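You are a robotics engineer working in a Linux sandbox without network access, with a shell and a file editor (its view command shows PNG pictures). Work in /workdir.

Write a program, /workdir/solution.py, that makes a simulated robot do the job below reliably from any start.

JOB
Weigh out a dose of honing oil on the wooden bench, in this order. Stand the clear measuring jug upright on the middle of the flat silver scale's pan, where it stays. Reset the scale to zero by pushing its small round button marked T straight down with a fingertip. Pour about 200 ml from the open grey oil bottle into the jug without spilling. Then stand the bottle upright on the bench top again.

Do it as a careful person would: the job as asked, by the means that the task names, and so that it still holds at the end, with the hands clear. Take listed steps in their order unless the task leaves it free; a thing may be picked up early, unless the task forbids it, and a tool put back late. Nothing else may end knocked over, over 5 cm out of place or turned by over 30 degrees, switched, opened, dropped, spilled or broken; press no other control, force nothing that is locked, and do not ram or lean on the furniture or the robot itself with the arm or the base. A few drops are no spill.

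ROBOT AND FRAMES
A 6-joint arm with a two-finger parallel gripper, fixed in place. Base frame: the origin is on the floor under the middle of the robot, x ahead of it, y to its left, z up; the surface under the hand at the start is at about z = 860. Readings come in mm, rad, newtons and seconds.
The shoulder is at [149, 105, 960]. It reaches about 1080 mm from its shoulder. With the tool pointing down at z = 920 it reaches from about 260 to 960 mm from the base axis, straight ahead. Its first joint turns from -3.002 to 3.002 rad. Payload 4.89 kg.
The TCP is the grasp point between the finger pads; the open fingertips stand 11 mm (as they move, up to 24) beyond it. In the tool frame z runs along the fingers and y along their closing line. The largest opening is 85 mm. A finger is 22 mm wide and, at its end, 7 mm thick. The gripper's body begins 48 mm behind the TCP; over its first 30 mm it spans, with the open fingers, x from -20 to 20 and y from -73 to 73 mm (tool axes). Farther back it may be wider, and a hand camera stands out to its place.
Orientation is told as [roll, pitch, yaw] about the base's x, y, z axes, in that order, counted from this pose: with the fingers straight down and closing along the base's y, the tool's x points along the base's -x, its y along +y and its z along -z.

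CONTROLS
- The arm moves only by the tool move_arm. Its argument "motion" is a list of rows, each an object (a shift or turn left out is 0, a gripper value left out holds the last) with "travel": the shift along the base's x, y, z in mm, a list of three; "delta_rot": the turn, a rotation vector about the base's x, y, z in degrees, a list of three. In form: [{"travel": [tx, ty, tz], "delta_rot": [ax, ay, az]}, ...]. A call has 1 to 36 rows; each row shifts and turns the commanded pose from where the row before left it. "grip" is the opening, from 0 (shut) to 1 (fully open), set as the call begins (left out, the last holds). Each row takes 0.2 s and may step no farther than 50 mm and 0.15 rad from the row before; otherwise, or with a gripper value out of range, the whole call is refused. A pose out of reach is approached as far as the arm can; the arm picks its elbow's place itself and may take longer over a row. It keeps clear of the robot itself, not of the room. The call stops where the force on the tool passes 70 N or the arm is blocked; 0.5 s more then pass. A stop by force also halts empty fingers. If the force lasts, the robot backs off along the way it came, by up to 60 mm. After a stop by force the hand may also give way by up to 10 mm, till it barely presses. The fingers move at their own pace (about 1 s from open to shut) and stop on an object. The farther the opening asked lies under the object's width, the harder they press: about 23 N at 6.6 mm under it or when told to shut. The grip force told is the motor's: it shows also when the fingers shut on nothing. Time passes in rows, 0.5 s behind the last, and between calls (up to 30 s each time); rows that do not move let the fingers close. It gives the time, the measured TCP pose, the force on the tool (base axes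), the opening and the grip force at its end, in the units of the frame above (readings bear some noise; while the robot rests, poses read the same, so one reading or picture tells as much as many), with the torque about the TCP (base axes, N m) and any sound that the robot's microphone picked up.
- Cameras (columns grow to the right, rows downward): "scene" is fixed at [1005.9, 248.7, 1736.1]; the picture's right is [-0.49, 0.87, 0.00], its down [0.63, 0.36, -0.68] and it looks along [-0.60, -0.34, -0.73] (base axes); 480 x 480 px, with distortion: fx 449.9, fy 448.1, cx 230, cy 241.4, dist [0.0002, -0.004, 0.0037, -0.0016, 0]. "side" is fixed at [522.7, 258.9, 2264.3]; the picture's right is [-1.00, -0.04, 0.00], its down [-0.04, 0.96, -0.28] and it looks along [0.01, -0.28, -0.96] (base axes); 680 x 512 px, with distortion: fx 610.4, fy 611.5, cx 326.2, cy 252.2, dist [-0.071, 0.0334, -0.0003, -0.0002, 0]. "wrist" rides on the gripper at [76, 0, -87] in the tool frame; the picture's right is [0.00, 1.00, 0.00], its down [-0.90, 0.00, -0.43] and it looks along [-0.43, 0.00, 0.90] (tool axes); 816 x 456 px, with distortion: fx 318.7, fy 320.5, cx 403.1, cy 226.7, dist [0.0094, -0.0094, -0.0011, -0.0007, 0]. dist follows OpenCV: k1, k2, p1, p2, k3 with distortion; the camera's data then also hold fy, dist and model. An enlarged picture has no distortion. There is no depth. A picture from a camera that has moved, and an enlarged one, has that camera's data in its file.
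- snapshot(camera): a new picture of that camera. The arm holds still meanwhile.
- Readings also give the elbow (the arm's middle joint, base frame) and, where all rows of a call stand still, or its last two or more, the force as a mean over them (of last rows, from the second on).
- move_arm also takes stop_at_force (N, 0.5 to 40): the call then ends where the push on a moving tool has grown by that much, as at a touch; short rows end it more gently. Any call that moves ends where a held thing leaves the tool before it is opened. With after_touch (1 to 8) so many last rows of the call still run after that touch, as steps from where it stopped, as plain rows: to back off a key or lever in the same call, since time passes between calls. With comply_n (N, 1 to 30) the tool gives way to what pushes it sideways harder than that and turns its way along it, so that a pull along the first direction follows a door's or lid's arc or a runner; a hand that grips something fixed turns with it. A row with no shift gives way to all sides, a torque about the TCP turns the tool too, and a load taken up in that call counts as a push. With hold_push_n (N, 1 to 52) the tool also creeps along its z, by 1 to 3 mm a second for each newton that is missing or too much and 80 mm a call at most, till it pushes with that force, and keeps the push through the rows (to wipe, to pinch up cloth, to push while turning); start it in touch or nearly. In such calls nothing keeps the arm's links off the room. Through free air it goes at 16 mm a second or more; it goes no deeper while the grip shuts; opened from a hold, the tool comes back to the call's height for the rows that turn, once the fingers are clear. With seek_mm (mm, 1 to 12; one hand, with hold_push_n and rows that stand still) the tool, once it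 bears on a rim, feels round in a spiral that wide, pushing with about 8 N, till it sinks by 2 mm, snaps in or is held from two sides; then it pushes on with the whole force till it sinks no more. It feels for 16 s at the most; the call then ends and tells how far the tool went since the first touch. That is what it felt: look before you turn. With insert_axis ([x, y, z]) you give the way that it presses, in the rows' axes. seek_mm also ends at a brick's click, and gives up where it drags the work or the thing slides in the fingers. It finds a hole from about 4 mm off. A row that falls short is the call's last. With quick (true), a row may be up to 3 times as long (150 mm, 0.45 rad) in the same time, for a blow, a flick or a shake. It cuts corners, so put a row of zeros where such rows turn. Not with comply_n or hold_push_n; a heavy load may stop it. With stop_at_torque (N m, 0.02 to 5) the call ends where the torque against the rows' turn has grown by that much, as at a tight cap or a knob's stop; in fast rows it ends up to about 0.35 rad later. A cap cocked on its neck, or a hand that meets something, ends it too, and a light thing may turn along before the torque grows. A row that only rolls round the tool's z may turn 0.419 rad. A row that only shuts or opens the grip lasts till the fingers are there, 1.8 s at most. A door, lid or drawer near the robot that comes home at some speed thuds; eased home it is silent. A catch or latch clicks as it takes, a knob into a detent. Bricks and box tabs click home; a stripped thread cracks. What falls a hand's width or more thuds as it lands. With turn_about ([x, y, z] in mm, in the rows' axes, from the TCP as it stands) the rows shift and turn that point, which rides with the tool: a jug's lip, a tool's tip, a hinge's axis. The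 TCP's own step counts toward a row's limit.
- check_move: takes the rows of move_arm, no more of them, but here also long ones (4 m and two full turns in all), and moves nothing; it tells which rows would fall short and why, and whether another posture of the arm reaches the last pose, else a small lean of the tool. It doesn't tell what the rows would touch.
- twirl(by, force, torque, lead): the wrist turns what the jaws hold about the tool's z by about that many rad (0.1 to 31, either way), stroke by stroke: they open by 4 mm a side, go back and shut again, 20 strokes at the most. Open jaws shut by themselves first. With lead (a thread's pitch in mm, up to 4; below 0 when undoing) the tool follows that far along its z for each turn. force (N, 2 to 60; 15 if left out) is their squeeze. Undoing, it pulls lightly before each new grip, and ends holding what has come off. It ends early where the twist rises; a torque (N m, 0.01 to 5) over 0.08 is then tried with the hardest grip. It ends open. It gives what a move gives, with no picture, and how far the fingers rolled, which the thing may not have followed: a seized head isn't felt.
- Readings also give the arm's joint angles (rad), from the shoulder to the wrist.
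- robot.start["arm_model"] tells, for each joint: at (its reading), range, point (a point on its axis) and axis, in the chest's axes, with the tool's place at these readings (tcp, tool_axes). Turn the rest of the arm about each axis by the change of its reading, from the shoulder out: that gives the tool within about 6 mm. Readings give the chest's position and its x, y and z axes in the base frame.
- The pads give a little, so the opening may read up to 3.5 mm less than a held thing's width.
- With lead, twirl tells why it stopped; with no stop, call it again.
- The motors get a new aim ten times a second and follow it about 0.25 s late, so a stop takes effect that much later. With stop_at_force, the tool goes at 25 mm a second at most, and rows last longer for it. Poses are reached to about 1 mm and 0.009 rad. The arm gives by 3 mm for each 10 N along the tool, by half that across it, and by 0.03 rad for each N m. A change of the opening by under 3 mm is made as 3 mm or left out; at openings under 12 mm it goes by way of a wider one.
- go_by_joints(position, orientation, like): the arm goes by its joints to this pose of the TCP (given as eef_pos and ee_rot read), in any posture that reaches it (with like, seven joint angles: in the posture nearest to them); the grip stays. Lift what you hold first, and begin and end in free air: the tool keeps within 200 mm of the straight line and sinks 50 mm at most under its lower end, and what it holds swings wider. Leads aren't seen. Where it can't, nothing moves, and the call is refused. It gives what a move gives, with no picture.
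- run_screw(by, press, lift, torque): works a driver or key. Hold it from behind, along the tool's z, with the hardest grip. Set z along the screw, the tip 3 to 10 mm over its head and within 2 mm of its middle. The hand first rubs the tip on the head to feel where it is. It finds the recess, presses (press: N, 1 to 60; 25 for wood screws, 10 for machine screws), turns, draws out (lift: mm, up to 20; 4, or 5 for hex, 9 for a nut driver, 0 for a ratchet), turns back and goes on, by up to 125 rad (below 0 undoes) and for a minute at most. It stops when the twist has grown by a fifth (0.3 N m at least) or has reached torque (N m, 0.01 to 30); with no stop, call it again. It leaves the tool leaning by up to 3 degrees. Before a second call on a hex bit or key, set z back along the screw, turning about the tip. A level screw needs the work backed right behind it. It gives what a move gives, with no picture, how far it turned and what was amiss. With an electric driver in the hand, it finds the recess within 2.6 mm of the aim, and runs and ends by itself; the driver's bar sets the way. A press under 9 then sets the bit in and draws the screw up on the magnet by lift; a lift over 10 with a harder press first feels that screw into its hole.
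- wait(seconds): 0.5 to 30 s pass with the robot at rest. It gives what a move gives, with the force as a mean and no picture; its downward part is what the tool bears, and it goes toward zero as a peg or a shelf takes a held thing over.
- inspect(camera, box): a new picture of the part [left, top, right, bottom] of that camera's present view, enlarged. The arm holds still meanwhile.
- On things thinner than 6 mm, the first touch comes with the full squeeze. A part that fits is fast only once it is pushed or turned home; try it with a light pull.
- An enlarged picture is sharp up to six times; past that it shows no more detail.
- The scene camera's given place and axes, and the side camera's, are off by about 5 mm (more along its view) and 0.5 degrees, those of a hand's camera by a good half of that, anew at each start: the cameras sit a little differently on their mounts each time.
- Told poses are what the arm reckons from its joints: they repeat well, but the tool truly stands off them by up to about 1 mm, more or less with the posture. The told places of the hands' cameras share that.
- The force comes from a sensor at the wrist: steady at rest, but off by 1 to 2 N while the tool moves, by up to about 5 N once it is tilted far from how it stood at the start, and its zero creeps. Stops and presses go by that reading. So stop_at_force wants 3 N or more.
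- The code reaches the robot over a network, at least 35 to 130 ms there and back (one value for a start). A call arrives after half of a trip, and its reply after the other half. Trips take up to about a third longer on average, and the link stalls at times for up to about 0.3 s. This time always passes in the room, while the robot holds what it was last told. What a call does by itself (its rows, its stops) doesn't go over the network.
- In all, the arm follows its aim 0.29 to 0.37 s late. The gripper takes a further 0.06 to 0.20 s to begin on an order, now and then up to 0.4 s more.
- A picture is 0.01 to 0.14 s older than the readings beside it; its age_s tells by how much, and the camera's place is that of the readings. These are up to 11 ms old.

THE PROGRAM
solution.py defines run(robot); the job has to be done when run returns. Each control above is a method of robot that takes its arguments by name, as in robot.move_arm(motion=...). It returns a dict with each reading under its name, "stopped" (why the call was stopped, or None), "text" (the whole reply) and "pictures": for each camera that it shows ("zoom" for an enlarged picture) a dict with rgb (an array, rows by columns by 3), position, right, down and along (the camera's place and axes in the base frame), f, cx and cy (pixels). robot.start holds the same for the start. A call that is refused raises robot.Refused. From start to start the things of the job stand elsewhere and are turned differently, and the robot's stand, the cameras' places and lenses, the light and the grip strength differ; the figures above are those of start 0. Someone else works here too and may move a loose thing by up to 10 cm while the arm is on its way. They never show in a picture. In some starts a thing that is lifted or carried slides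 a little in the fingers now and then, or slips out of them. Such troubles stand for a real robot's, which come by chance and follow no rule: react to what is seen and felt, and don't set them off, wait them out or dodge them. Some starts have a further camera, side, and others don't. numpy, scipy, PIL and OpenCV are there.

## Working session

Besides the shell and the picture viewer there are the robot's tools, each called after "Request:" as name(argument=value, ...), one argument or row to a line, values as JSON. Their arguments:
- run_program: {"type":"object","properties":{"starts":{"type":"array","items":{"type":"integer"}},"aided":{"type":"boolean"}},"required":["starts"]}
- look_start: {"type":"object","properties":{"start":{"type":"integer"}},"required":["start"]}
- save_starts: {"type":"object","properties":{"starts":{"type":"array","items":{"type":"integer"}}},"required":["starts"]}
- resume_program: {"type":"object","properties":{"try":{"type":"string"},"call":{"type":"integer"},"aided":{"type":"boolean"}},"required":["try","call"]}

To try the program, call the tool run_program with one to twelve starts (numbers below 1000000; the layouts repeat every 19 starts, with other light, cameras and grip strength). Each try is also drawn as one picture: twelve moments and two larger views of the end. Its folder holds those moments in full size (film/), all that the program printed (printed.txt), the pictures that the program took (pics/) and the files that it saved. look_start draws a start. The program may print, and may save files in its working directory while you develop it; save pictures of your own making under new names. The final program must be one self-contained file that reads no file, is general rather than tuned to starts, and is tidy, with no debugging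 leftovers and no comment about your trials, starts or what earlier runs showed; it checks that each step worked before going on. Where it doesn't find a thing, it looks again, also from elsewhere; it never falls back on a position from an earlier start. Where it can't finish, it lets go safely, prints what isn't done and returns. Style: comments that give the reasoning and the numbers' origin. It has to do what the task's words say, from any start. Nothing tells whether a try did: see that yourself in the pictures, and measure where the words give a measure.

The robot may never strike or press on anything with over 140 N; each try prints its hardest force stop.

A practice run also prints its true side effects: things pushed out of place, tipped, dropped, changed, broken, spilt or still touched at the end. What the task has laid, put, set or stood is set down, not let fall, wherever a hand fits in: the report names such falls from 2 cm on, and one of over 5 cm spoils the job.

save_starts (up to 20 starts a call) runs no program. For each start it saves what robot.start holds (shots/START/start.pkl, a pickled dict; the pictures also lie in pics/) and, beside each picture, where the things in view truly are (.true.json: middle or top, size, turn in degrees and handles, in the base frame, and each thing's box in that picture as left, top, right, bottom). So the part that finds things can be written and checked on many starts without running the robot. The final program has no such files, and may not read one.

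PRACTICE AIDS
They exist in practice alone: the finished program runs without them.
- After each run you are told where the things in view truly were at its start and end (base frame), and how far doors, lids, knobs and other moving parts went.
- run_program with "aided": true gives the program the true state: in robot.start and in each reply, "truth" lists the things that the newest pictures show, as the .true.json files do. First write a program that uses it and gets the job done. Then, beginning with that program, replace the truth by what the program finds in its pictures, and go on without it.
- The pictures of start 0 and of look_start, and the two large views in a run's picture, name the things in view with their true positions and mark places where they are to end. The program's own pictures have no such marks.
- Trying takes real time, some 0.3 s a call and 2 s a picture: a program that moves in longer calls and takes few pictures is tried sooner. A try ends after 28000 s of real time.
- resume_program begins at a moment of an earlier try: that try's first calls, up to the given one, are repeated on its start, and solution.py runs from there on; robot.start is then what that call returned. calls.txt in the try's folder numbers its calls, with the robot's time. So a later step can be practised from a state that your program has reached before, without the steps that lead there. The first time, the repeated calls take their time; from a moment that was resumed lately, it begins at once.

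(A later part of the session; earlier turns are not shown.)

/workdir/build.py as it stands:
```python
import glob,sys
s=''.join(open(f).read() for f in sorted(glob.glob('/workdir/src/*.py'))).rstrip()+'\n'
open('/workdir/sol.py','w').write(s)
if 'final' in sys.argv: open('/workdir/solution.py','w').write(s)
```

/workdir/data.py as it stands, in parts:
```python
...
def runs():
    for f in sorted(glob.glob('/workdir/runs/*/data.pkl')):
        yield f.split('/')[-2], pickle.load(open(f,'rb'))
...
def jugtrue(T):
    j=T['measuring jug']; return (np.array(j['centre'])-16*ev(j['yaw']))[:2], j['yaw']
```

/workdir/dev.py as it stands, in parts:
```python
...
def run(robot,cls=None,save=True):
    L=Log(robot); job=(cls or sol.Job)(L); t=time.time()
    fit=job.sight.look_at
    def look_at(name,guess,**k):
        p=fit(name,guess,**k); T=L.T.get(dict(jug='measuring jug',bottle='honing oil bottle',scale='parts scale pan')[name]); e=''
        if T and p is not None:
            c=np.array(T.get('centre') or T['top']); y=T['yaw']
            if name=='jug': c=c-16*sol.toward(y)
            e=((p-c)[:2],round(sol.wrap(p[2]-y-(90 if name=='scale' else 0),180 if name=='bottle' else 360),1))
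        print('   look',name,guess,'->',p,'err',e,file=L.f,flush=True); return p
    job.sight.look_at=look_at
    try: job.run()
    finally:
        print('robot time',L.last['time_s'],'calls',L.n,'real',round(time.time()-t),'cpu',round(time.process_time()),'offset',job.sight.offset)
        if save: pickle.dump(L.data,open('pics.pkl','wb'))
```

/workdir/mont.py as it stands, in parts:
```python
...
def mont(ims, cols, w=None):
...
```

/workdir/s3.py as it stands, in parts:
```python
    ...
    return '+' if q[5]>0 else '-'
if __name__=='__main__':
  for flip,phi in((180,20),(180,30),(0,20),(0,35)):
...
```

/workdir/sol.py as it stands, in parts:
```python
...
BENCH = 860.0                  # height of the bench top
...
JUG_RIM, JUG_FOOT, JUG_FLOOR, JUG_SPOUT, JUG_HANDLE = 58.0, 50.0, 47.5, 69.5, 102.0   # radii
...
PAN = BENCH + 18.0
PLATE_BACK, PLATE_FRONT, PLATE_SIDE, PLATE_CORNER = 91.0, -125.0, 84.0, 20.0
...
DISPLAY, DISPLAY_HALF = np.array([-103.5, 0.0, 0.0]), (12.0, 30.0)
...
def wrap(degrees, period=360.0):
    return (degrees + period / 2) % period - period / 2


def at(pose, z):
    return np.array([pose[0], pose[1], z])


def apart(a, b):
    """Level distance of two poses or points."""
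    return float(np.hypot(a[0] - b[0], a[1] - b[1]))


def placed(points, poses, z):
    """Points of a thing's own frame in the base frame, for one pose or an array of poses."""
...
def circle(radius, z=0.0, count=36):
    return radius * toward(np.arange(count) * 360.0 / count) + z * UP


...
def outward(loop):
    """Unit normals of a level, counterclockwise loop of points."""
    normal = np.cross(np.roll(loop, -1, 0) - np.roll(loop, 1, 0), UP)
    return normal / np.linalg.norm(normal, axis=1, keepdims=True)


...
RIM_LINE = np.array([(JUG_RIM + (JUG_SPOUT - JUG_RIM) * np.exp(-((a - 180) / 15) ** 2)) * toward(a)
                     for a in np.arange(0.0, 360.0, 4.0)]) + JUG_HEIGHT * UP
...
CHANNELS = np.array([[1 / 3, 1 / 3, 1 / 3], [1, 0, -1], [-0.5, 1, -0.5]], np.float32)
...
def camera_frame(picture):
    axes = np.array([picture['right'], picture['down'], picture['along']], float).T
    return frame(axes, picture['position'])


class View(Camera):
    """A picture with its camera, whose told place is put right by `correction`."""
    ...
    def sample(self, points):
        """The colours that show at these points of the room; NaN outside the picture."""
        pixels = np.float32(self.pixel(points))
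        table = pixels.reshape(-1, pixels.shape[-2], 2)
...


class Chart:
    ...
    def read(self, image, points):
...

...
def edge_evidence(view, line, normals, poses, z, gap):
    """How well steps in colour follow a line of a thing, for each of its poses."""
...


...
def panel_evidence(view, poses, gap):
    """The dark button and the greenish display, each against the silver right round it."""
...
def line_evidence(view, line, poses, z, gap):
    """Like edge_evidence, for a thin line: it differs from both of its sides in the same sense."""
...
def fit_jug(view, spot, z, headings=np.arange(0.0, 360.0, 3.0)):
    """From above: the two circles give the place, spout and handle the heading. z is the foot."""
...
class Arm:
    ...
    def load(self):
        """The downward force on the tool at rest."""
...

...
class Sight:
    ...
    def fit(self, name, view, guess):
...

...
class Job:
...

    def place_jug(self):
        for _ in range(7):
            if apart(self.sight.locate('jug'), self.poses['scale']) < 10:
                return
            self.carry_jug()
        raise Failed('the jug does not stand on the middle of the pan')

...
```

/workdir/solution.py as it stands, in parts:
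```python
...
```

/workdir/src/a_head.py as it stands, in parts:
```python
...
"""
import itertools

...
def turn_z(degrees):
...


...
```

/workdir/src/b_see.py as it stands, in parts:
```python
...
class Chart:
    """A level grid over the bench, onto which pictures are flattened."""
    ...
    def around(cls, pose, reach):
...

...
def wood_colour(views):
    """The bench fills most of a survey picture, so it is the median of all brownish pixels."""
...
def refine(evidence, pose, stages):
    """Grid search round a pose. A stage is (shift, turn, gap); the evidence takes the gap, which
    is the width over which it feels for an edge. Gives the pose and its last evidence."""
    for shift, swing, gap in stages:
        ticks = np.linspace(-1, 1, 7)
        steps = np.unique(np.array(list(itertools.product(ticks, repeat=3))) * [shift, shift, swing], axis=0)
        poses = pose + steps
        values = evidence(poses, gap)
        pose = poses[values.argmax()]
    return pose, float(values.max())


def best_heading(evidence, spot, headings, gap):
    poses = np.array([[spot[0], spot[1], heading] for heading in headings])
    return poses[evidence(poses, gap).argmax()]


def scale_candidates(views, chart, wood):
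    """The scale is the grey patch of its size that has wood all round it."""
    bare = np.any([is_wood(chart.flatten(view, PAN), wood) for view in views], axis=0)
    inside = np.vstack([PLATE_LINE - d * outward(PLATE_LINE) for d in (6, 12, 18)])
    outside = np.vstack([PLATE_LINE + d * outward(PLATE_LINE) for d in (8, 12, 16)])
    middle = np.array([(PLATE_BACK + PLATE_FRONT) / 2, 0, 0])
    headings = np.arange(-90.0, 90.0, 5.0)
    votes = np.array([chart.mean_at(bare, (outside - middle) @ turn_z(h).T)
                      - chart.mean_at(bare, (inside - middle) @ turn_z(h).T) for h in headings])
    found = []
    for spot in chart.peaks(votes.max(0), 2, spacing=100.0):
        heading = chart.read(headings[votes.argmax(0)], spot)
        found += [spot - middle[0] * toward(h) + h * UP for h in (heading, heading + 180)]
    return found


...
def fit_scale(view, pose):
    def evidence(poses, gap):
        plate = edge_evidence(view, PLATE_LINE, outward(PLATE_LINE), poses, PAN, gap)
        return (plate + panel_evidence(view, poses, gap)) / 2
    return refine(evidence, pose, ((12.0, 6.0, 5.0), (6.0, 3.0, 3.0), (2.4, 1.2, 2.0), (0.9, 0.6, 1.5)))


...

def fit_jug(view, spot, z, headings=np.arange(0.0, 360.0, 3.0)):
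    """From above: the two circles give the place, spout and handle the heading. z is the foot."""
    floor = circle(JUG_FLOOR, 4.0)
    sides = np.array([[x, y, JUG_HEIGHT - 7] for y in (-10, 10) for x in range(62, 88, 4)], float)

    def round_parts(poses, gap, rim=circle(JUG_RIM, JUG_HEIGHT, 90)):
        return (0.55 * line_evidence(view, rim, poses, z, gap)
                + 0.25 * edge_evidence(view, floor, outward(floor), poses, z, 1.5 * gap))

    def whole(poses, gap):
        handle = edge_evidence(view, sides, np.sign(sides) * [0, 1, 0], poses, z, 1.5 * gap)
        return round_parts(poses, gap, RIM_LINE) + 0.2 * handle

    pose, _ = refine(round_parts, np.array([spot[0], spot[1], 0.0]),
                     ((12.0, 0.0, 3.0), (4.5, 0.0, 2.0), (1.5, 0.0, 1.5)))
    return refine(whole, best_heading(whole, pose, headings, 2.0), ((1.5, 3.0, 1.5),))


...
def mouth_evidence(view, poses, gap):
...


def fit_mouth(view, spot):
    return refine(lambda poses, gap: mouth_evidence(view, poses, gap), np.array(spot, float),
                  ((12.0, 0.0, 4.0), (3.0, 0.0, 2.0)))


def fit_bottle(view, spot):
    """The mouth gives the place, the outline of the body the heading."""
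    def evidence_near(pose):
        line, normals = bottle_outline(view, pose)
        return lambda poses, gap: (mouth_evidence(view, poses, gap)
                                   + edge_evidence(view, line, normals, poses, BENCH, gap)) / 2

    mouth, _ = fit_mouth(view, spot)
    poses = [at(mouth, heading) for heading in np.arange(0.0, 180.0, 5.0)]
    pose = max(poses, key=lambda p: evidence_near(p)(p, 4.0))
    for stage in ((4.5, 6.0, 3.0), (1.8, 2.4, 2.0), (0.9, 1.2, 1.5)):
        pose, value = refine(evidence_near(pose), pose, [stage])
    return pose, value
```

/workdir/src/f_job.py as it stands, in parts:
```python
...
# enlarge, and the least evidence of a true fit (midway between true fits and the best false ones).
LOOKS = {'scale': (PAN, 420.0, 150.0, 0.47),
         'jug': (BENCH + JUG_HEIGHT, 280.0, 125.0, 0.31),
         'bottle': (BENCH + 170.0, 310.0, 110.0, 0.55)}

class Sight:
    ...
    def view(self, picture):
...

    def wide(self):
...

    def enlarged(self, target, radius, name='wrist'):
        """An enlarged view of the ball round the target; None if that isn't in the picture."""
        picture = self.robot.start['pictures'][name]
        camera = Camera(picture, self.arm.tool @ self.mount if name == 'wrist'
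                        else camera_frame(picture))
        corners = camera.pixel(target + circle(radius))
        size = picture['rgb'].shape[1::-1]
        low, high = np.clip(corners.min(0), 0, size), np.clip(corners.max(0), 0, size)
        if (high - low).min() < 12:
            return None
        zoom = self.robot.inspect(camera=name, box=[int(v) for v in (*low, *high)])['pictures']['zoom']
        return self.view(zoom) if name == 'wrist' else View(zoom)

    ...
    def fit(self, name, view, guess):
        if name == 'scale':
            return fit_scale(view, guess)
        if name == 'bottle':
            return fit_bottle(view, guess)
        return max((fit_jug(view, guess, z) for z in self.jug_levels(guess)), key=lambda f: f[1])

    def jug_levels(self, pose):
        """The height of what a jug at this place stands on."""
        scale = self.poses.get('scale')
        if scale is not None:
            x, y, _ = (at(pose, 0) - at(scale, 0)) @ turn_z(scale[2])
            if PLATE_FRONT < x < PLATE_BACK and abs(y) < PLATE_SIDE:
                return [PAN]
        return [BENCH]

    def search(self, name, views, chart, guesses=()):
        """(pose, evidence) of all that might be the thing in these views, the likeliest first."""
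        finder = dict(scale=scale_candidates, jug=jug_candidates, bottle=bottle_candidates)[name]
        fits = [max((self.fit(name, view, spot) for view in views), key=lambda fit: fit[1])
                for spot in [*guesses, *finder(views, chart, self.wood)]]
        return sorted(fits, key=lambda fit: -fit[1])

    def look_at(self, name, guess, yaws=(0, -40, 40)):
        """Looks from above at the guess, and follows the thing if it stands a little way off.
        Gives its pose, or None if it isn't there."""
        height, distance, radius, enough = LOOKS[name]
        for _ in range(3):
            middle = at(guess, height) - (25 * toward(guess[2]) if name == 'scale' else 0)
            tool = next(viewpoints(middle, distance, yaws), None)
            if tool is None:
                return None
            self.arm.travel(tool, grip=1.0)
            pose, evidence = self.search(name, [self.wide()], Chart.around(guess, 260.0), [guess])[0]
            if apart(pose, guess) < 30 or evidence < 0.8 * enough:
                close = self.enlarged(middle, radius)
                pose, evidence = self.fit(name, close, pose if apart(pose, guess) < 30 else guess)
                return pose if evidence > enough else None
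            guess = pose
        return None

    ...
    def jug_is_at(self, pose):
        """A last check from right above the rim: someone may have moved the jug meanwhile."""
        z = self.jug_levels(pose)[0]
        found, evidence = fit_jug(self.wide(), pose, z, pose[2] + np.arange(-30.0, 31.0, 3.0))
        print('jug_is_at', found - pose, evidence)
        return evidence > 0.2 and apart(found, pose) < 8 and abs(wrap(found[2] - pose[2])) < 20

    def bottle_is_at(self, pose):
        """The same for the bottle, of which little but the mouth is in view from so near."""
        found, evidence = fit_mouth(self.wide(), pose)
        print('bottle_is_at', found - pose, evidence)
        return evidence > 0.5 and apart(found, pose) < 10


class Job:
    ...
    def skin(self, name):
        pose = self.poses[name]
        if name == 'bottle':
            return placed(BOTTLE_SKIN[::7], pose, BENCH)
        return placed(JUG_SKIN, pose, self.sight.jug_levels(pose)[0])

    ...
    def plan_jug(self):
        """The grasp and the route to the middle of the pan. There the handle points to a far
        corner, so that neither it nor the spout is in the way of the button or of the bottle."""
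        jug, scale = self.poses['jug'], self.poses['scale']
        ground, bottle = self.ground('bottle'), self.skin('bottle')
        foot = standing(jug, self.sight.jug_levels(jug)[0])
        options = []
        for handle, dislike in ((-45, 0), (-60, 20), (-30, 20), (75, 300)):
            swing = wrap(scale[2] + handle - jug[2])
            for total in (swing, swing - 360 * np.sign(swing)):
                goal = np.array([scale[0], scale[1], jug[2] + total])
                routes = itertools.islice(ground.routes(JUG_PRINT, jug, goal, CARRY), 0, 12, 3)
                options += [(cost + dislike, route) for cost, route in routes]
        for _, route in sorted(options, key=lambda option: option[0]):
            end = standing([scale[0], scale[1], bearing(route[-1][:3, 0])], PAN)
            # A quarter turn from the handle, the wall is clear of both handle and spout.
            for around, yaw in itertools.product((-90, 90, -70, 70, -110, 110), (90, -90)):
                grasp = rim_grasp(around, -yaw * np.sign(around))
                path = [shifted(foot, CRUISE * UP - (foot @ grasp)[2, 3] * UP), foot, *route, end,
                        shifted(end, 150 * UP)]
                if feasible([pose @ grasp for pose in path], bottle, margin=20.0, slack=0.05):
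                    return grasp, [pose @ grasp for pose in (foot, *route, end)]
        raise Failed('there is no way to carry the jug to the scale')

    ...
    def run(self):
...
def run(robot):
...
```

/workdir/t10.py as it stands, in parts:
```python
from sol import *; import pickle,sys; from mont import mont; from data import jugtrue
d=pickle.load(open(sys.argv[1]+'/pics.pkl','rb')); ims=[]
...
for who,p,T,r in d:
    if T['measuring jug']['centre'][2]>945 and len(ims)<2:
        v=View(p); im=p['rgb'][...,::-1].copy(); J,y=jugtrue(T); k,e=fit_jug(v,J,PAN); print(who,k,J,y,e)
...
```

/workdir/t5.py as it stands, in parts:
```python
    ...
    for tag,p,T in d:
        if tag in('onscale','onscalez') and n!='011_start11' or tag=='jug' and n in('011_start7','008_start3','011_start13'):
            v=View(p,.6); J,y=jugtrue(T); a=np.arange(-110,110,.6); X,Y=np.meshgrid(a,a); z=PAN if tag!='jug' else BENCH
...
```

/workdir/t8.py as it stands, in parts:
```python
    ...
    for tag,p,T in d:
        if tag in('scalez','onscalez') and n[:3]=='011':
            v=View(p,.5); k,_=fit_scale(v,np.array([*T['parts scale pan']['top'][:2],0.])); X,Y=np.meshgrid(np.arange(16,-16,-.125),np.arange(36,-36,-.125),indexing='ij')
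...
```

View /workdir/v/a.png

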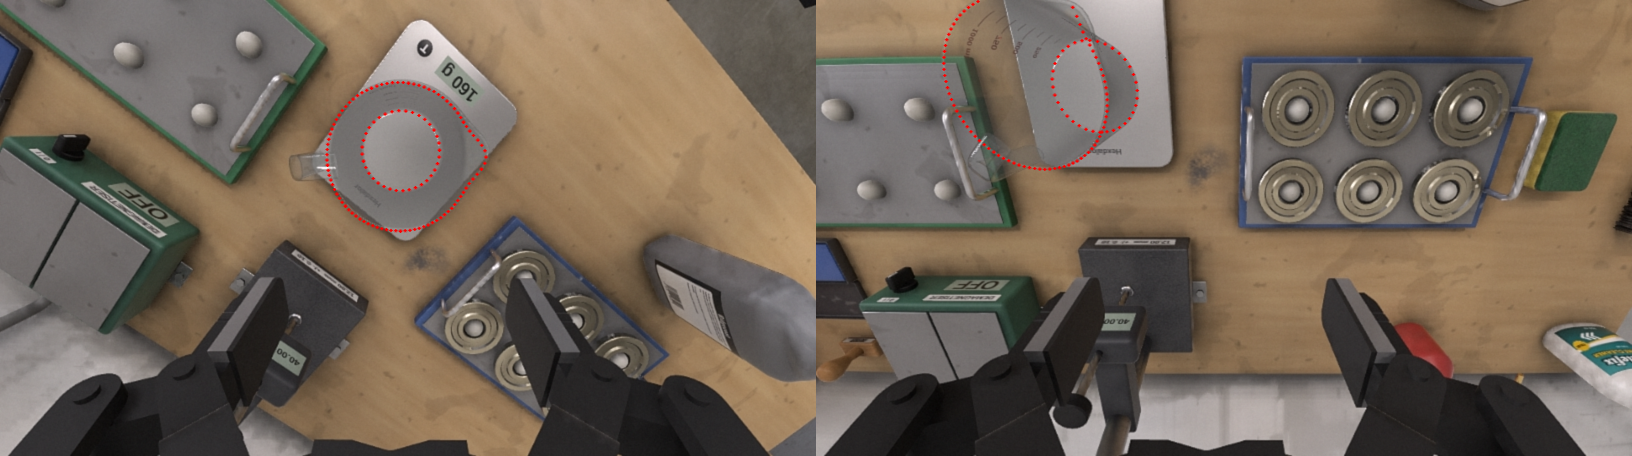

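```bash
cd /workdir && cat > t11.py <<'E'
from sol import *; import sol,pickle; from data import runs,jugtrue
def V(p,dist,mm):
    v=View(p); rgb=cv2.GaussianBlur(np.float32(p['rgb']),(0,0),max(.7,mm*p['f']/dist)); v.colours=np.log(rgb+4)@CHANNELS.T; return v
def prom(v,k,z):
    floor=circle(JUG_FLOOR,4.)
    f=lambda P:(line_evidence(v,RIM_LINE,P,z,1.5),edge_evidence(v,floor,outward(floor),P,z,2.25))
    a=f(k); b=f(k+np.vstack([circle(10,0,8),circle(16,0,8)])); return a[0]-np.median(b[0]),a[1]-np.median(b[1])
cases=[]
for n,d in runs():
    for tag,p,T in d:
        if tag in('jugz','onscalez','pinch') and not(n=='011_start11' and tag=='onscalez'): cases.append((tag,p,T))
for who,p,T,r in pickle.load(open('runs/012_start0/pics.pkl','rb')):
    if 'place_jug' in who and 'survey' not in who:
        J,_=jugtrue(T); near=apart(J,r['eef_pos'])<90
        if not near: cases.append(('false'+who[:4]+who[5:9],p,{'measuring jug':dict(centre=[745+16,258 if r['eef_pos'][1]>150 else 43,930],yaw=0)}))
        elif 'is_at' in who: cases.append(('pinch',p,T))
        elif T['measuring jug']['centre'][2]>945: cases.append(('onscale',p,T))
for mm in(.3,.7,1.1):
  R={}
  for tag,p,T in cases:
    J,y=jugtrue(T); z=PAN if tag[:2]=='on' else BENCH; v=V(p,np.linalg.norm(p['position']-at(J,z+145)),mm)
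    k,e=fit_jug(v,J+[3,-3],z); a,b=prom(v,k,z); R.setdefault(tag,[]).append((apart(k,J),abs(wrap(k[2]-y)),e,a,b,a+b))
  for t,r in R.items(): r=np.array(r); print(mm,t,len(r),'min',r.min(0).round(2),'med',np.median(r,0).round(2),'max',r.max(0).round(2))
E
python - <<'E'
exec(open('/workdir/t11.py').read().replace("from sol import *;","import numpy as np; np.set_printoptions(suppress=True,linewidth=200); from sol import *;"))
E
```

```text
0.3 jugz 13 min [1.12 0.   0.37 0.23 0.14 0.41] med [2.55 1.   0.55 0.5  0.27 0.78] max [4.95 3.   0.61 0.6  0.34 0.94]
0.3 pinch 9 min [0.5  0.   0.36 0.15 0.09 0.31] med [ 3.64 35.    0.43  0.28  0.14  0.37] max [ 6.08 51.    0.51  0.42  0.24  0.59]
0.3 onscalez 6 min [1.58 0.   0.37 0.14 0.18 0.35] med [2.39 2.   0.42 0.23 0.22 0.44] max [6.52 3.   0.43 0.29 0.26 0.51]
0.3 onscale 1 min [5.22 2.   0.29 0.09 0.24 0.33] med [5.22 2.   0.29 0.09 0.24 0.33] max [5.22 2.   0.29 0.09 0.24 0.33]
0.3 falsewidelook 9 min [ 2.24 10.    0.33  0.06 -0.06  0.09] med [ 5.52 40.    0.36  0.13  0.04  0.16] max [ 12.85 129.     0.37   0.15   0.09   0.19]
0.3 falseenlaged< 5 min [ 3.61 41.    0.37  0.11 -0.02  0.11] med [12.66 89.    0.38  0.13  0.03  0.15] max [ 17.   129.     0.4    0.14   0.07   0.21]
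0.3 falsewidejug_ 5 min [ 5.1  49.    0.33  0.01 -0.05 -0.02] med [  9.71 174.     0.35   0.04   0.07   0.13] max [ 14.4  180.     0.4    0.11   0.14   0.25]
0.7 jugz 13 min [1.12 0.   0.35 0.23 0.16 0.4 ] med [2.69 0.   0.53 0.49 0.26 0.77] max [5.32 3.   0.59 0.57 0.31 0.88]
0.7 pinch 9 min [0.5  0.   0.31 0.15 0.1  0.3 ] med [ 3.2  32.    0.39  0.28  0.15  0.38] max [ 4.92 51.    0.47  0.41  0.22  0.55]
0.7 onscalez 6 min [2.5  1.   0.33 0.11 0.18 0.35] med [2.62 2.   0.36 0.18 0.22 0.4 ] max [6.52 3.   0.37 0.23 0.26 0.45]
0.7 onscale 1 min [5.22 2.   0.28 0.09 0.24 0.32] med [5.22 2.   0.28 0.09 0.24 0.32] max [5.22 2.   0.28 0.09 0.24 0.32]
0.7 falsewidelook 9 min [ 1.5  10.    0.32  0.06 -0.02  0.1 ] med [ 6.08 40.    0.35  0.12  0.04  0.16] max [ 12.85 129.     0.37   0.15   0.09   0.19]
0.7 falseenlaged< 5 min [ 2.5  39.    0.34  0.08 -0.    0.14] med [12.66 86.    0.37  0.13  0.05  0.17] max [ 18.18 129.     0.37   0.15   0.07   0.2 ]
0.7 falsewidejug_ 5 min [ 5.32 70.    0.29  0.    0.02  0.08] med [  8.85 179.     0.31   0.06   0.09   0.1 ] max [ 17.   180.     0.37   0.1    0.11   0.21]
1.1 jugz 13 min [0.71 0.   0.32 0.21 0.14 0.35] med [2.69 0.   0.48 0.44 0.25 0.69] max [5.   3.   0.52 0.49 0.28 0.75]
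1.1 pinch 9 min [0.5  0.   0.26 0.12 0.09 0.25] med [ 3.5  32.    0.33  0.26  0.13  0.35] max [ 5.39 51.    0.41  0.34  0.2   0.47]
1.1 onscalez 6 min [1.12 1.   0.28 0.1  0.11 0.22] med [2.6  2.5  0.3  0.13 0.2  0.33] max [ 6.1  18.    0.31  0.14  0.23  0.35]
1.1 onscale 1 min [4.92 0.   0.24 0.05 0.23 0.28] med [4.92 0.   0.24 0.05 0.23 0.28] max [4.92 0.   0.24 0.05 0.23 0.28]
1.1 falsewidelook 9 min [ 2.55 17.    0.29  0.06 -0.03  0.09] med [ 6.08 50.    0.32  0.13  0.03  0.14] max [ 12.75 128.     0.34   0.15   0.09   0.2 ]
1.1 falseenlaged< 5 min [ 2.5  39.    0.3   0.09  0.    0.13] med [12.66 87.    0.34  0.12  0.03  0.14] max [ 16.77 128.     0.34   0.14   0.06   0.18]
1.1 falsewidejug_ 5 min [ 4.27 58.    0.27  0.01  0.05  0.09] med [  7.21 177.     0.28   0.04   0.09   0.11] max [ 11.67 180.     0.34   0.06   0.15   0.21]
```

```bash
cd /workdir && python - <<'E'
s=open('src/b_see.py').read()
s=s.replace('''is the width over which it feels for an edge. Gives the pose and its last evidence."""''','''is the width over which it feels for an edge."""''')
s=s.replace('''        values = evidence(poses, gap)
        pose = poses[values.argmax()]
    return pose, float(values.max())
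''','''        pose = poses[evidence(poses, gap).argmax()]
    return pose


def rated(evidence, pose):
    """The pose, and by how much it fits better than its neighbours: clutter fits anywhere."""
    neighbours = pose + np.vstack([circle(10.0, count=8), circle(16.0, count=8)])
    return pose, float(evidence(pose, 1.5) - np.median(evidence(neighbours, 1.5)))
''')
s=s.replace('''    return refine(evidence, pose, ((12.0, 6.0, 5.0), (6.0, 3.0, 3.0), (2.4, 1.2, 2.0), (0.9, 0.6, 1.5)))''','''    stages = ((12.0, 6.0, 5.0), (6.0, 3.0, 3.0), (2.4, 1.2, 2.0), (0.9, 0.6, 1.5))
    return rated(evidence, refine(evidence, pose, stages))''')
s=s.replace("0.55 * line_ev","0.5 * line_ev").replace("0.25 * edge_evidence(view, floor","0.35 * edge_evidence(view, floor").replace("RIM_LINE) + 0.2 * handle","RIM_LINE) + 0.15 * handle")
s=s.replace('''    pose, _ = refine(round_parts, np.array([spot[0], spot[1], 0.0]),
                     ((12.0, 0.0, 3.0), (4.5, 0.0, 2.0), (1.5, 0.0, 1.5)))
    return refine(whole, best_heading(whole, pose, headings, 2.0), ((1.5, 3.0, 1.5),))''','''    pose = refine(round_parts, at(spot, 0.0), ((12.0, 0.0, 3.0), (4.5, 0.0, 2.0), (1.5, 0.0, 1.5)))
    poses = np.array([at(pose, heading) for heading in np.arange(0.0, 360.0, 3.0)])
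    return rated(whole, refine(whole, poses[whole(poses, 2.0).argmax()], [(1.5, 3.0, 1.5)]))''')
s=s.replace("def fit_jug(view, spot, z, headings=np.arange(0.0, 360.0, 3.0)):","def fit_jug(view, spot, z):")
i=s.index('def best_heading'); j=s.index('def scale_candidates'); s=s[:i]+s[j:]
s=s.replace('''    return refine(lambda poses, gap: mouth_evidence(view, poses, gap), np.array(spot, float),
                  ((12.0, 0.0, 4.0), (3.0, 0.0, 2.0)))
''','''    evidence = functools.partial(mouth_evidence, view)
    return rated(evidence, refine(evidence, spot, ((12.0, 0.0, 4.0), (3.0, 0.0, 2.0))))
''')
s=s.replace('''        pose, value = refine(evidence_near(pose), pose, [stage])
    return pose, value''','''        pose = refine(evidence_near(pose), pose, [stage])
    return rated(evidence_near(pose), pose)''')
open('src/b_see.py','w').write(s)
s=open('src/a_head.py').read()
s=s.replace("import itertools","import functools\nimport itertools")
open('src/a_head.py','w').write(s)
E
cat > t4.py <<'E'
from sol import *; from data import runs,jugtrue; import pickle
np.set_printoptions(suppress=True,linewidth=200)
R={}
def add(t,e,err=0): R.setdefault(t,[]).append((e,err))
for n,d in runs():
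    V=[View(p) for tag,p,T in d if tag=='survey']; T=d[2][2]; w=wood_colour(V); ch=Chart(250,1050,-820,600)
    by={tag:(View(p),T) for tag,p,T in d}; S=np.array([*T['parts scale pan']['top'][:2],0.]); J,y=jugtrue(T); B=np.array(T['honing oil bottle']['centre'])
    for name,cands,fit,true in(('scale',scale_candidates,fit_scale,S),('jug',jug_candidates,lambda v,k:fit_jug(v,k,BENCH),J),('bottle',bottle_candidates,fit_bottle,B)):
        fits=sorted([max((fit(v,k) for v in V),key=lambda f:f[1]) for k in cands(V,ch,w)],key=lambda f:-f[1])
        add(name+' survey best',fits[0][1],apart(fits[0][0],true))
        for k,e in fits:
            if apart(k,true)>30: add(name+' survey false',e)
        k,e=fit(by[name+'z'][0],at(true,0)+[4,-4,0]); add(name+' zoom',e,apart(k,true))
        k,e=fit(by[name][0],at(true,0)+[4,-4,0]); add(name+' wide',e,apart(k,true))
        for off in circle(45,0,4):
            k,e=fit(by[name+'z'][0],at(true,0)+off); add(name+' zoom off',e)
    if 'onscalez' in by and n!='011_start11':
        k,e=fit_jug(by['onscalez'][0],S,PAN); add('jug pan',e,apart(k,S)); k,e=fit_scale(by['onscalez'][0],S); add('scale with jug',e,apart(k,S))
    if 'pinch' in by:
        k,e=fit_jug(by['pinch'][0],J,BENCH); add('jug pinch',e,apart(k,J)); k,e=fit_mouth(by['neck'][0],at(B,0)); add('neck',e,apart(k,B))
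        for off in circle(35,0,4):
            k,e=fit_jug(by['pinch'][0],at(J,0)+off,BENCH); add('jug pinch off',e); k,e=fit_mouth(by['neck'][0],at(B,0)+off); add('neck off',e)
for who,p,T,r in pickle.load(open('runs/012_start0/pics.pkl','rb')):
    if 'place_jug' in who and 'survey' not in who and apart(jugtrue(T)[0],r['eef_pos'])>90:
        add('jug gears',fit_jug(View(p),[745,258 if r['eef_pos'][1]>150 else 43],BENCH)[1]); add('bottle gears',fit_bottle(View(p),np.array([745,230 if r['eef_pos'][1]>150 else 30,0.]))[1])
for t,r in R.items(): r=np.array(r); print(t,len(r),'ev %.2f %.2f %.2f'%(r[:,0].min(),np.median(r[:,0]),r[:,0].max()),'err max %.0f'%r[:,1].max())
E
python build.py; python t4.py
```

```text
scale survey best 13 ev 0.36 0.39 0.44 err max 7
scale survey false 39 ev 0.08 0.12 0.22 err max 0
scale zoom 13 ev 0.40 0.52 0.56 err max 6
scale wide 13 ev 0.39 0.44 0.48 err max 7
scale zoom off 52 ev 0.09 0.15 0.19 err max 0
jug survey best 13 ev 0.18 0.23 0.39 err max 5
jug survey false 11 ev 0.02 0.05 0.08 err max 0
jug zoom 13 ev 0.22 0.37 0.44 err max 5
jug wide 13 ev 0.20 0.32 0.39 err max 5
jug zoom off 52 ev 0.02 0.04 0.09 err max 0
bottle survey best 13 ev 0.18 0.33 0.46 err max 593
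bottle survey false 24 ev 0.04 0.10 0.18 err max 0
bottle zoom 13 ev 0.40 0.46 0.52 err max 6
bottle wide 13 ev 0.36 0.43 0.48 err max 6
bottle zoom off 52 ev 0.04 0.11 0.21 err max 0
jug pan 6 ev 0.20 0.24 0.26 err max 4
scale with jug 6 ev 0.44 0.48 0.52 err max 6
jug pinch 7 ev 0.16 0.26 0.30 err max 4
neck 7 ev 0.27 0.34 0.41 err max 5
jug pinch off 28 ev 0.03 0.07 0.12 err max 0
neck off 28 ev 0.03 0.11 0.25 err max 0
jug gears 19 ev 0.07 0.09 0.12 err max 0
bottle gears 19 ev 0.05 0.13 0.17 err max 0
```

```bash
cd /workdir && python - <<'E'
s=open('src/f_job.py').read()
s=s.replace("150.0, 0.47)","150.0, 0.30)").replace("125.0, 0.31)","125.0, 0.15)").replace("110.0, 0.55)","110.0, 0.29)")
i=s.index("            pose, evidence = self.search(name, [self.wide()]"); j=s.index("        return None\n\n    def locate")
s=s[:i]+'''            wide = self.wide()
            pose, evidence = self.fit(name, self.enlarged(middle, radius), guess)
            if evidence > enough:
                return pose
            fits = self.search(name, [wide], Chart.around(guess, 260.0))
            if not fits or fits[0][1] < 0.7 * enough or apart(fits[0][0], guess) < 5:
                return None
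            guess = fits[0][0]
'''+s[j:]
s=s.replace('''        return max((fit_jug(view, guess, z) for z in self.jug_levels(guess)), key=lambda f: f[1])

    def jug_levels(self, pose):
        """The height of what a jug at this place stands on."""
        scale = self.poses.get('scale')
        if scale is not None:
            x, y, _ = (at(pose, 0) - at(scale, 0)) @ turn_z(scale[2])
            if PLATE_FRONT < x < PLATE_BACK and abs(y) < PLATE_SIDE:
                return [PAN]
        return [BENCH]
''','''        return fit_jug(view, guess, self.level(guess))

    def level(self, pose):
        """The height of what a thing at this place stands on."""
        scale = self.poses['scale']
        x, y, _ = (at(pose, 0) - at(scale, 0)) @ turn_z(scale[2])
        return PAN if PLATE_FRONT < x < PLATE_BACK and abs(y) < PLATE_SIDE else BENCH
''')
s=s.replace("self.sight.jug_levels(pose)[0]","self.sight.level(pose)").replace("self.sight.jug_levels(jug)[0]","self.sight.level(jug)")
s=s.replace('''    def search(self, name, views, chart, guesses=()):''','''    def search(self, name, views, chart):''')
s=s.replace('''        fits = [max((self.fit(name, view, spot) for view in views), key=lambda fit: fit[1])
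                for spot in [*guesses, *finder(views, chart, self.wood)]]
''','''        spots = finder(views, chart, self.wood)
        if name == 'jug':        # being clear, it shows the wood that it stands on
            spots = [spot for spot in spots if self.level(spot) == PAN
                     or self.chart.read(self.free, spot + circle(35.0)).mean() > 0.6]
        fits = [max((self.fit(name, view, spot) for view in views), key=lambda fit: fit[1])
                for spot in spots]
''')
s=s.replace('''        z = self.jug_levels(pose)[0]
        found, evidence = fit_jug(self.wide(), pose, z, pose[2] + np.arange(-30.0, 31.0, 3.0))
''','''        found, evidence = self.fit('jug', self.wide(), pose)
''').replace("evidence > 0.2 and apart(found, pose) < 8 and abs(wrap(found[2] - pose[2])) < 20","evidence > 0.11 and apart(found, pose) < 9").replace("evidence > 0.5 and apart","evidence > 0.18 and apart")
open('src/f_job.py','w').write(s)
s=open('dev.py').read()
s=s.replace("    try: job.run()","""    f0=job.sight.fit
    def fit2(name,view,guess):
        r=f0(name,view,guess)
        if 'dist' not in view.picture: print('   fit',name,r[0],round(r[1],2),file=L.f)
        return r
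    job.sight.fit=fit2
    try: job.run()""")
open('dev.py','w').write(s)
E
python build.py
```

```text
(no output)
```

Request:
run_program(
  starts=[0],
  aided=true,
)

```text
start 0: the program ran to its end; ended at 162 s after 127 calls; force stops 0; side effects: none; picture: runs/013_start0/film.png
truly, at the start (base frame, mm): measuring jug middle [503.0, -449.0, 932.0], turned 89.0 degrees; parts scale pan top [718.0, -206.0, 878.0], turned -90.0 degrees; parts scale tare button middle [614.0, -261.0, 879.0], slid to -0.0 (shut 0.0, open 2.0); honing oil bottle middle [600.0, 195.0, 971.0], turned -109.0 degrees; checking bench top top [790.0, -180.0, 860.0], turned 90.0 degrees
truly, at the end (base frame, mm): measuring jug middle [731.0, -219.0, 950.0], turned -47.0 degrees; parts scale pan top [718.0, -206.0, 878.0], turned -90.0 degrees; parts scale tare button middle [614.0, -261.0, 879.0], slid to -0.0 (shut 0.0, open 2.0); honing oil bottle middle [612.0, 231.0, 971.0], turned -108.0 degrees; checking bench top top [790.0, -180.0, 860.0], turned 90.0 degrees; gauge plunger middle [953.0, -180.0, 1056.0], slid to -0.0 (shut 0.0, open 28.0); parts scale middle [700.0, -206.0, 869.0], turned -90.0 degrees; honed gear blank middle [741.0, 29.0, 884.0], turned 110.0 degrees; honed gear blank middle [839.0, 29.0, 884.0], turned -20.0 degrees
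truly, parts that move: parts scale tare button slides from 0 (shut) to 2 (open) mm: -0 at the start, -0 to -0 on the way, -0 at the end; gauge plunger slides from 0 (shut) to 28 (open) mm: -0 at the start, -0 to -0 on the way, -0 at the end; top bench drawer slides from 0 (shut) to 420 (open) mm: 0 at the start, 0 to 0 on the way, 0 at the end; demagnetiser switch turns from 0 (shut) to 90 (open) degrees: 0 at the start, 0 to 0 on the way, 0 at the end
jug_is_at [ 2.  -4.5 35. ] 0.17330280445522542
bottle_is_at [3. 1. 0.] 0.27629665822191185
60 99.5 [[-0.6, -0.2, -0.1], [-0.3, -0.4, 0.1]]
64 100.9 [[-0.3, 0.6, -0.6], [0.1, 0.2, 0.1]]
67 102.3 [[0.7, -0.3, 0.7], [0.0, 0.2, 0.2]]
69 103.5 [[-0.2, 0.2, -0.5], [-0.0, -0.1, -0.3]]
70.0 104.5 [[0.0, -0.8, 0.1], [0.2, 0.0, 0.2]]
71.0 105.5 [[0.3, -0.2, 0.4], [-0.4, 0.0, 0.2]]
72.0 106.5 [[0.0, 0.2, 0.1], [0.1, -0.0, -0.2]]
73.0 107.5 [[-0.2, -0.1, 0.1], [0.1, -0.0, -0.2]]
74.0 108.5 [[0.4, 0.3, -0.5], [-0.1, -0.3, 0.3]]
75.0 109.5 [[-0.2, 0.3, -0.2], [0.0, 0.3, -0.2]]
76.0 110.5 [[-0.2, 0.1, 0.1], [-0.0, 0.2, -0.2]]
77.0 116.2 [[0.5, -0.2, 0.4], [-0.0, -0.3, 0.3]]
78.0 117.2 [[-0.8, -0.1, -0.4], [0.1, 0.1, -0.0]]
79.0 118.2 [[-0.0, 0.0, -0.2], [-0.1, -0.0, -0.1]]
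80.0 119.3 [[0.3, -0.2, 0.8], [-0.1, -0.2, -0.1]]
81.0 124.9 [[0.1, 0.3, -0.1], [0.2, -0.0, -0.1]]
82.0 125.9 [[-0.1, -0.0, 0.3], [-0.1, 0.3, -0.0]]
83.0 131.5 [[-0.5, -0.5, -0.7], [0.0, -0.2, 0.5]]
84.0 132.5 [[0.3, 0.6, 0.5], [-0.2, 0.2, -0.1]]
robot time 161.6 calls 127 real 244 cpu 5 offset [1.74 1.95 0.  ]
```

```bash
cd /workdir && grep -v -e 'dose' -e snapshot -e inspect runs/013_start0/log.txt | cut -c1-230 | sed -n '12,70p'; cat > disp.py <<'E'
from sol import *; import pickle,sys; from mont import mont
def panel(p,S):
    v=View(p); k=refine(lambda P,g:panel_evidence(v,P,g),S,((9,0,3),(3,0,2))) if 0 else S
    X,Y=np.meshgrid(np.arange(20,-20,-.25),np.arange(42,-42,-.25),indexing='ij')
    c=v.sample(placed(DISPLAY+np.stack([X,Y,0*X],-1),k,PAN))[...,0]; return np.uint8(np.clip(np.nan_to_num(np.exp(c))*1.4,0,255))
if __name__=='__main__':
    d=pickle.load(open(sys.argv[1]+'/pics.pkl','rb')); ims=[]; W=[]
    for who,p,T,r in d:
        S=np.array([*T['parts scale pan']['top'][:2],0.])
        if who.startswith('enlarged<pour') : i=panel(p,S); cv2.putText(i,str(r['time_s']),(2,14),0,.5,0); ims.append(i)
        if who.startswith('wide<pour') or 'bottle_is' in who: W.append(p['rgb'][...,::-1])
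    cv2.imwrite('v/a.png',mont(ims,6,280)); cv2.imwrite('v/b.png',mont(W+[d[-1][1]['rgb'][...,::-1]],2))
E
python disp.py runs/013_start0
```

```text
   look bottle [602.6 193.7  70.8] -> [598.9 196.   70.4] err (array([-1.1,  1. ]), np.float64(-0.6))
16 follow<travel<look_at<locate<place_jug 17 t 29.0 [544.6, -466.4, 1186.4] F [0.2, -0.3, -0.3] gap 85.1 0.1    
   fit jug [ 502. -464.   89.] 0.46
   look jug [ 503.5 -465.5   89. ] -> [ 502. -464.   89.] err (array([-0.72,  1.  ]), np.float64(0.0))
19 follow<travel<carry_jug<place_jug 16 t 34.0 [561.6, -464.6, 1039.9] F [0.2, -1.1, -0.6] gap 42.4 0.0     jug [-14.  53. 111.] tilt 0 foot 860.0
21 follow<carry_jug<place_jug 11 t 37.0 [558.3, -464.3, 985.9] F [0.0, -0.3, 0.1] gap 42.4 0.0     jug [-15.  52.  57.] tilt 0 foot 860.0
22 grip<carry_jug<place_jug 1 t 38.7 [558.4, -464.1, 986.0] F [0.31, -0.14, 0.19] gap 5.1 21.3     jug [-14.  53.  56.] tilt 0 foot 860.0
23 follow<carry_jug<place_jug 25 t 44.5 [678.9, -244.8, 1026.1] F [0.7, -0.3, -1.1] gap 5.1 21.8     jug [-15.  51.  57.] tilt 1 foot 898.0
24 follow<shift<lower<carry_jug<place_jug 5 t 46.2 [678.7, -245.2, 1009.8] F [0.3, 0.0, -1.4] gap 5.1 20.7     jug [-15.  52.  57.] tilt 1 foot 882.0
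25 follow<shift<lower<carry_jug<place_jug 11 t 47.9 [678.5, -245.4, 1004.0] F [-0.1, -0.3, 0.0] gap 5.1 21.2  stopped in row 5: the force on the tool changed by as much as was aske   jug [-15.  51.  57.] tilt 0 foot 878.0
26 grip<carry_jug<place_jug 1 t 49.4 [678.5, -245.1, 1004.2] F [0.36, -0.34, 0.12] gap 42.8 0.1     jug [-15.  52.  57.] tilt 0 foot 878.0
27 follow<carry_jug<place_jug 3 t 50.7 [676.2, -247.0, 1064.4] F [0.0, -0.1, -0.1] gap 42.8 0.1     jug [-15.  52. 117.] tilt 0 foot 878.0
28 follow<travel<look_at<locate<place_jug 14 t 54.3 [749.7, -178.7, 1186.4] F [-0.2, -0.7, -0.6] gap 85.1 0.0    
   fit jug [ 717.88 -206.4   313.  ] 0.2
   look jug [ 718.88 -204.9   -44.92] -> [ 717.88 -206.4   313.  ] err (array([ 1.  , -0.91]), np.float64(-1.0))
31 follow<travel<press_button 8 t 58.0 [613.6, -259.1, 1053.8] F [0.0, -0.6, 0.4] gap 0.0 18.6    
32 follow<press_button 6 t 59.9 [614.1, -260.5, 949.6] F [-0.4, 0.3, 0.4] gap 0.0 18.1     jug [-121.  -15.   -0.] tilt 0 foot 878.0
33 follow<press_button 8 t 62.2 [613.4, -259.8, 910.5] F [0.0, 0.1, 0.5] gap 0.0 19.4     jug [-121.  -16.  -39.] tilt 0 foot 878.0
34 press_button 16 t 66.4 [612.8, -259.2, 913.5] F [-0.7, -0.8, -0.8] gap 0.0 19.0 click    jug [-121.  -17.  -37.] tilt 0 foot 878.0
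35 follow<press_button 7 t 68.6 [613.2, -259.2, 1073.2] F [0.3, -0.2, -0.3] gap 0.0 18.9    
36 follow<travel<look_at<locate 7 t 70.7 [724.3, -205.1, 1200.3] F [-0.6, -1.4, -0.1] gap 85.1 0.0    
   fit scale [ 717.97 -203.66    0.2 ] 0.49
   look scale [ 718.47 -204.36   -0.  ] -> [ 717.97 -203.66    0.2 ] err (array([-0.03,  2.34]), np.float64(0.2))
39 follow<travel<look_at<locate<pour_oil 12 t 74.0 [638.3, 197.0, 1240.2] F [0.1, -1.5, -0.6] gap 85.1 0.1    
   fit bottle [598.9 196.3  70.4] 0.52
   look bottle [598.9 196.   70.4] -> [598.9 196.3  70.4] err (array([-1.1,  1.3]), np.float64(-0.6))
42 follow<travel<pour_once<pour_oil 18 t 78.6 [565.3, 102.3, 1120.0] F [-0.1, 2.5, 1.5] gap 85.1 0.1    
43 follow<pour_once<pour_oil 5 t 80.3 [565.3, 101.5, 1018.5] F [0.0, 2.7, 1.8] gap 85.1 0.0     tle [-11.   1. 110.] tilt 0 foot 860.0
45 follow<pour_once<pour_oil 18 t 84.7 [592.3, 177.6, 990.2] F [0.6, 3.0, 1.2] gap 85.1 0.1     tle [-11.   1.  24.] tilt 0 foot 860.0
46 grip<pour_once<pour_oil 1 t 86.9 [592.5, 177.4, 990.6] F [1.02, 3.05, 2.78] gap 57.6 23.1     tle [-11.   1.  24.] tilt 0 foot 860.0
47 follow<pour_once<pour_oil 36 t 94.8 [558.9, -168.1, 1064.1] F [0.5, 2.7, -7.6] gap 57.6 22.8     tle [-11.   0.  25.] tilt 24 foot 914.0
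48 follow<pour_once<pour_oil 12 t 97.9 [608.1, -192.5, 1094.7] F [0.1, 1.8, -6.8] gap 57.6 22.4     tle [-7.  0. 33.] tilt 39 foot 946.0
50 follow<pour_once<pour_oil 4 t 99.5 [607.3, -190.9, 1094.9] F [0.1, 1.9, -8.3] gap 57.6 22.6     tle [-2.  1. 37.] tilt 37 foot 950.0
52 follow<pour_once<pour_oil 3 t 100.9 [606.0, -191.5, 1095.5] F [0.2, 1.8, -8.4] gap 57.6 22.8     tle [-1.  1. 37.] tilt 39 foot 950.0
54 follow<pour_once<pour_oil 3 t 102.3 [604.5, -190.4, 1094.2] F [0.4, 1.6, -8.3] gap 57.6 23.2     tle [-1.  0. 38.] tilt 41 foot 949.0
56 follow<pour_once<pour_oil 2 t 103.5 [605.2, -190.9, 1095.4] F [1.0, 2.1, -7.7] gap 57.6 22.3     tle [-1.  1. 38.] tilt 42 foot 950.0
58 follow<pour_once<pour_oil 1 t 104.5 [604.9, -189.9, 1094.8] F [0.0, 1.6, -8.1] gap 57.6 23.0     tle [-0.  1. 38.] tilt 43 foot 949.0
60 follow<pour_once<pour_oil 1 t 105.5 [604.6, -190.5, 1094.5] F [0.0, 2.6, -7.9] gap 57.6 22.9     tle [-0.  1. 38.] tilt 44 foot 950.0
62 follow<pour_once<pour_oil 1 t 106.5 [604.9, -190.9, 1094.7] F [0.3, 1.5, -8.5] gap 57.6 22.5     tle [ 0.  1. 38.] tilt 44 foot 950.0
64 follow<pour_once<pour_oil 1 t 107.5 [605.2, -190.6, 1094.6] F [-0.3, 1.5, -8.5] gap 57.6 23.0     tle [ 0.  1. 39.] tilt 44 foot 950.0
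66 follow<pour_once<pour_oil 1 t 108.5 [604.6, -191.0, 1095.1] F [0.6, 1.4, -7.9] gap 57.6 22.9     tle [ 1.  0. 38.] tilt 45 foot 951.0
68 follow<pour_once<pour_oil 1 t 109.5 [605.3, -191.0, 1094.8] F [-0.2, 1.7, -8.1] gap 57.6 22.9     tle [ 2.  0. 40.] tilt 44 foot 950.0
70 follow<pour_once<pour_oil 1 t 110.5 [605.5, -190.9, 1094.3] F [0.2, 1.1, -8.6] gap 57.6 23.1     tle [ 2.  1. 40.] tilt 45 foot 950.0
72 load<pour_once<pour_oil 0 t 111.7 [605.4, -191.0, 1094.3] F [-0.13, 1.31, -8.26] gap 57.6 22.6     tle [ 3.  1. 40.] tilt 44 foot 950.0
74 load<pour_once<pour_oil 0 t 112.9 [605.4, -191.0, 1094.3] F [-0.15, 1.31, -8.21] gap 57.6 22.9     tle [ 3.  1. 40.] tilt 44 foot 950.0
76 load<pour_once<pour_oil 0 t 114.0 [605.4, -191.0, 1094.3] F [-0.15, 1.35, -8.18] gap 57.6 22.6     tle [ 3.  1. 40.] tilt 44 foot 950.0
78 load<pour_once<pour_oil 0 t 115.2 [605.4, -191.0, 1094.3] F [-0.17, 1.33, -8.2] gap 57.6 22.7     tle [ 3.  1. 40.] tilt 44 foot 950.0
80 follow<pour_once<pour_oil 1 t 116.2 [604.9, -190.6, 1093.7] F [0.4, 2.1, -7.4] gap 57.6 22.6     tle [ 3. -0. 40.] tilt 45 foot 949.0
82 follow<pour_once<pour_oil 1 t 117.2 [606.4, -190.7, 1094.3] F [0.2, 2.0, -8.9] gap 57.6 22.6     tle [ 3.  1. 40.] tilt 45 foot 950.0
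84 follow<pour_once<pour_oil 1 t 118.2 [605.8, -190.9, 1093.8] F [0.2, 1.5, -8.6] gap 57.6 22.7     tle [ 4.  1. 39.] tilt 46 foot 950.0
86 follow<pour_once<pour_oil 1 t 119.3 [605.7, -190.8, 1092.5] F [0.3, 1.8, -9.0] gap 57.6 22.5     tle [ 3.  0. 40.] tilt 47 foot 949.0
88 load<pour_once<pour_oil 0 t 120.5 [605.6, -190.9, 1092.5] F [0.47, 2.08, -8.71] gap 57.6 22.8     tle [ 3. -0. 40.] tilt 47 foot 949.0
90 load<pour_once<pour_oil 0 t 121.6 [605.6, -190.9, 1092.5] F [0.48, 2.06, -8.68] gap 57.6 22.8     tle [ 3. -0. 40.] tilt 47 foot 949.0
92 load<pour_once<pour_oil 0 t 122.8 [605.6, -190.9, 1092.5] F [0.48, 2.05, -8.68] gap 57.6 22.6     tle [ 3. -0. 40.] tilt 47 foot 949.0
94 load<pour_once<pour_oil 0 t 123.9 [605.6, -190.9, 1092.5] F [0.44, 2.03, -8.66] gap 57.6 22.2     tle [ 3. -0. 40.] tilt 47 foot 949.0
96 follow<pour_once<pour_oil 1 t 124.9 [606.2, -191.3, 1093.2] F [0.3, 1.4, -8.8] gap 57.6 22.5     tle [ 3.  0. 39.] tilt 47 foot 949.0
98 follow<pour_once<pour_oil 1 t 125.9 [606.7, -191.1, 1092.8] F [0.0, 1.8, -8.7] gap 57.6 22.3     tle [ 4.  0. 40.] tilt 48 foot 949.0
100 load<pour_once<pour_oil 0 t 127.0 [606.6, -191.1, 1093.0] F [-0.24, 1.72, -8.87] gap 57.6 23.0     tle [ 4. -0. 40.] tilt 48 foot 950.0
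102 load<pour_once<pour_oil 0 t 128.2 [606.6, -191.1, 1093.0] F [-0.25, 1.72, -8.87] gap 57.6 22.6     tle [ 4. -0. 40.] tilt 48 foot 950.0
```

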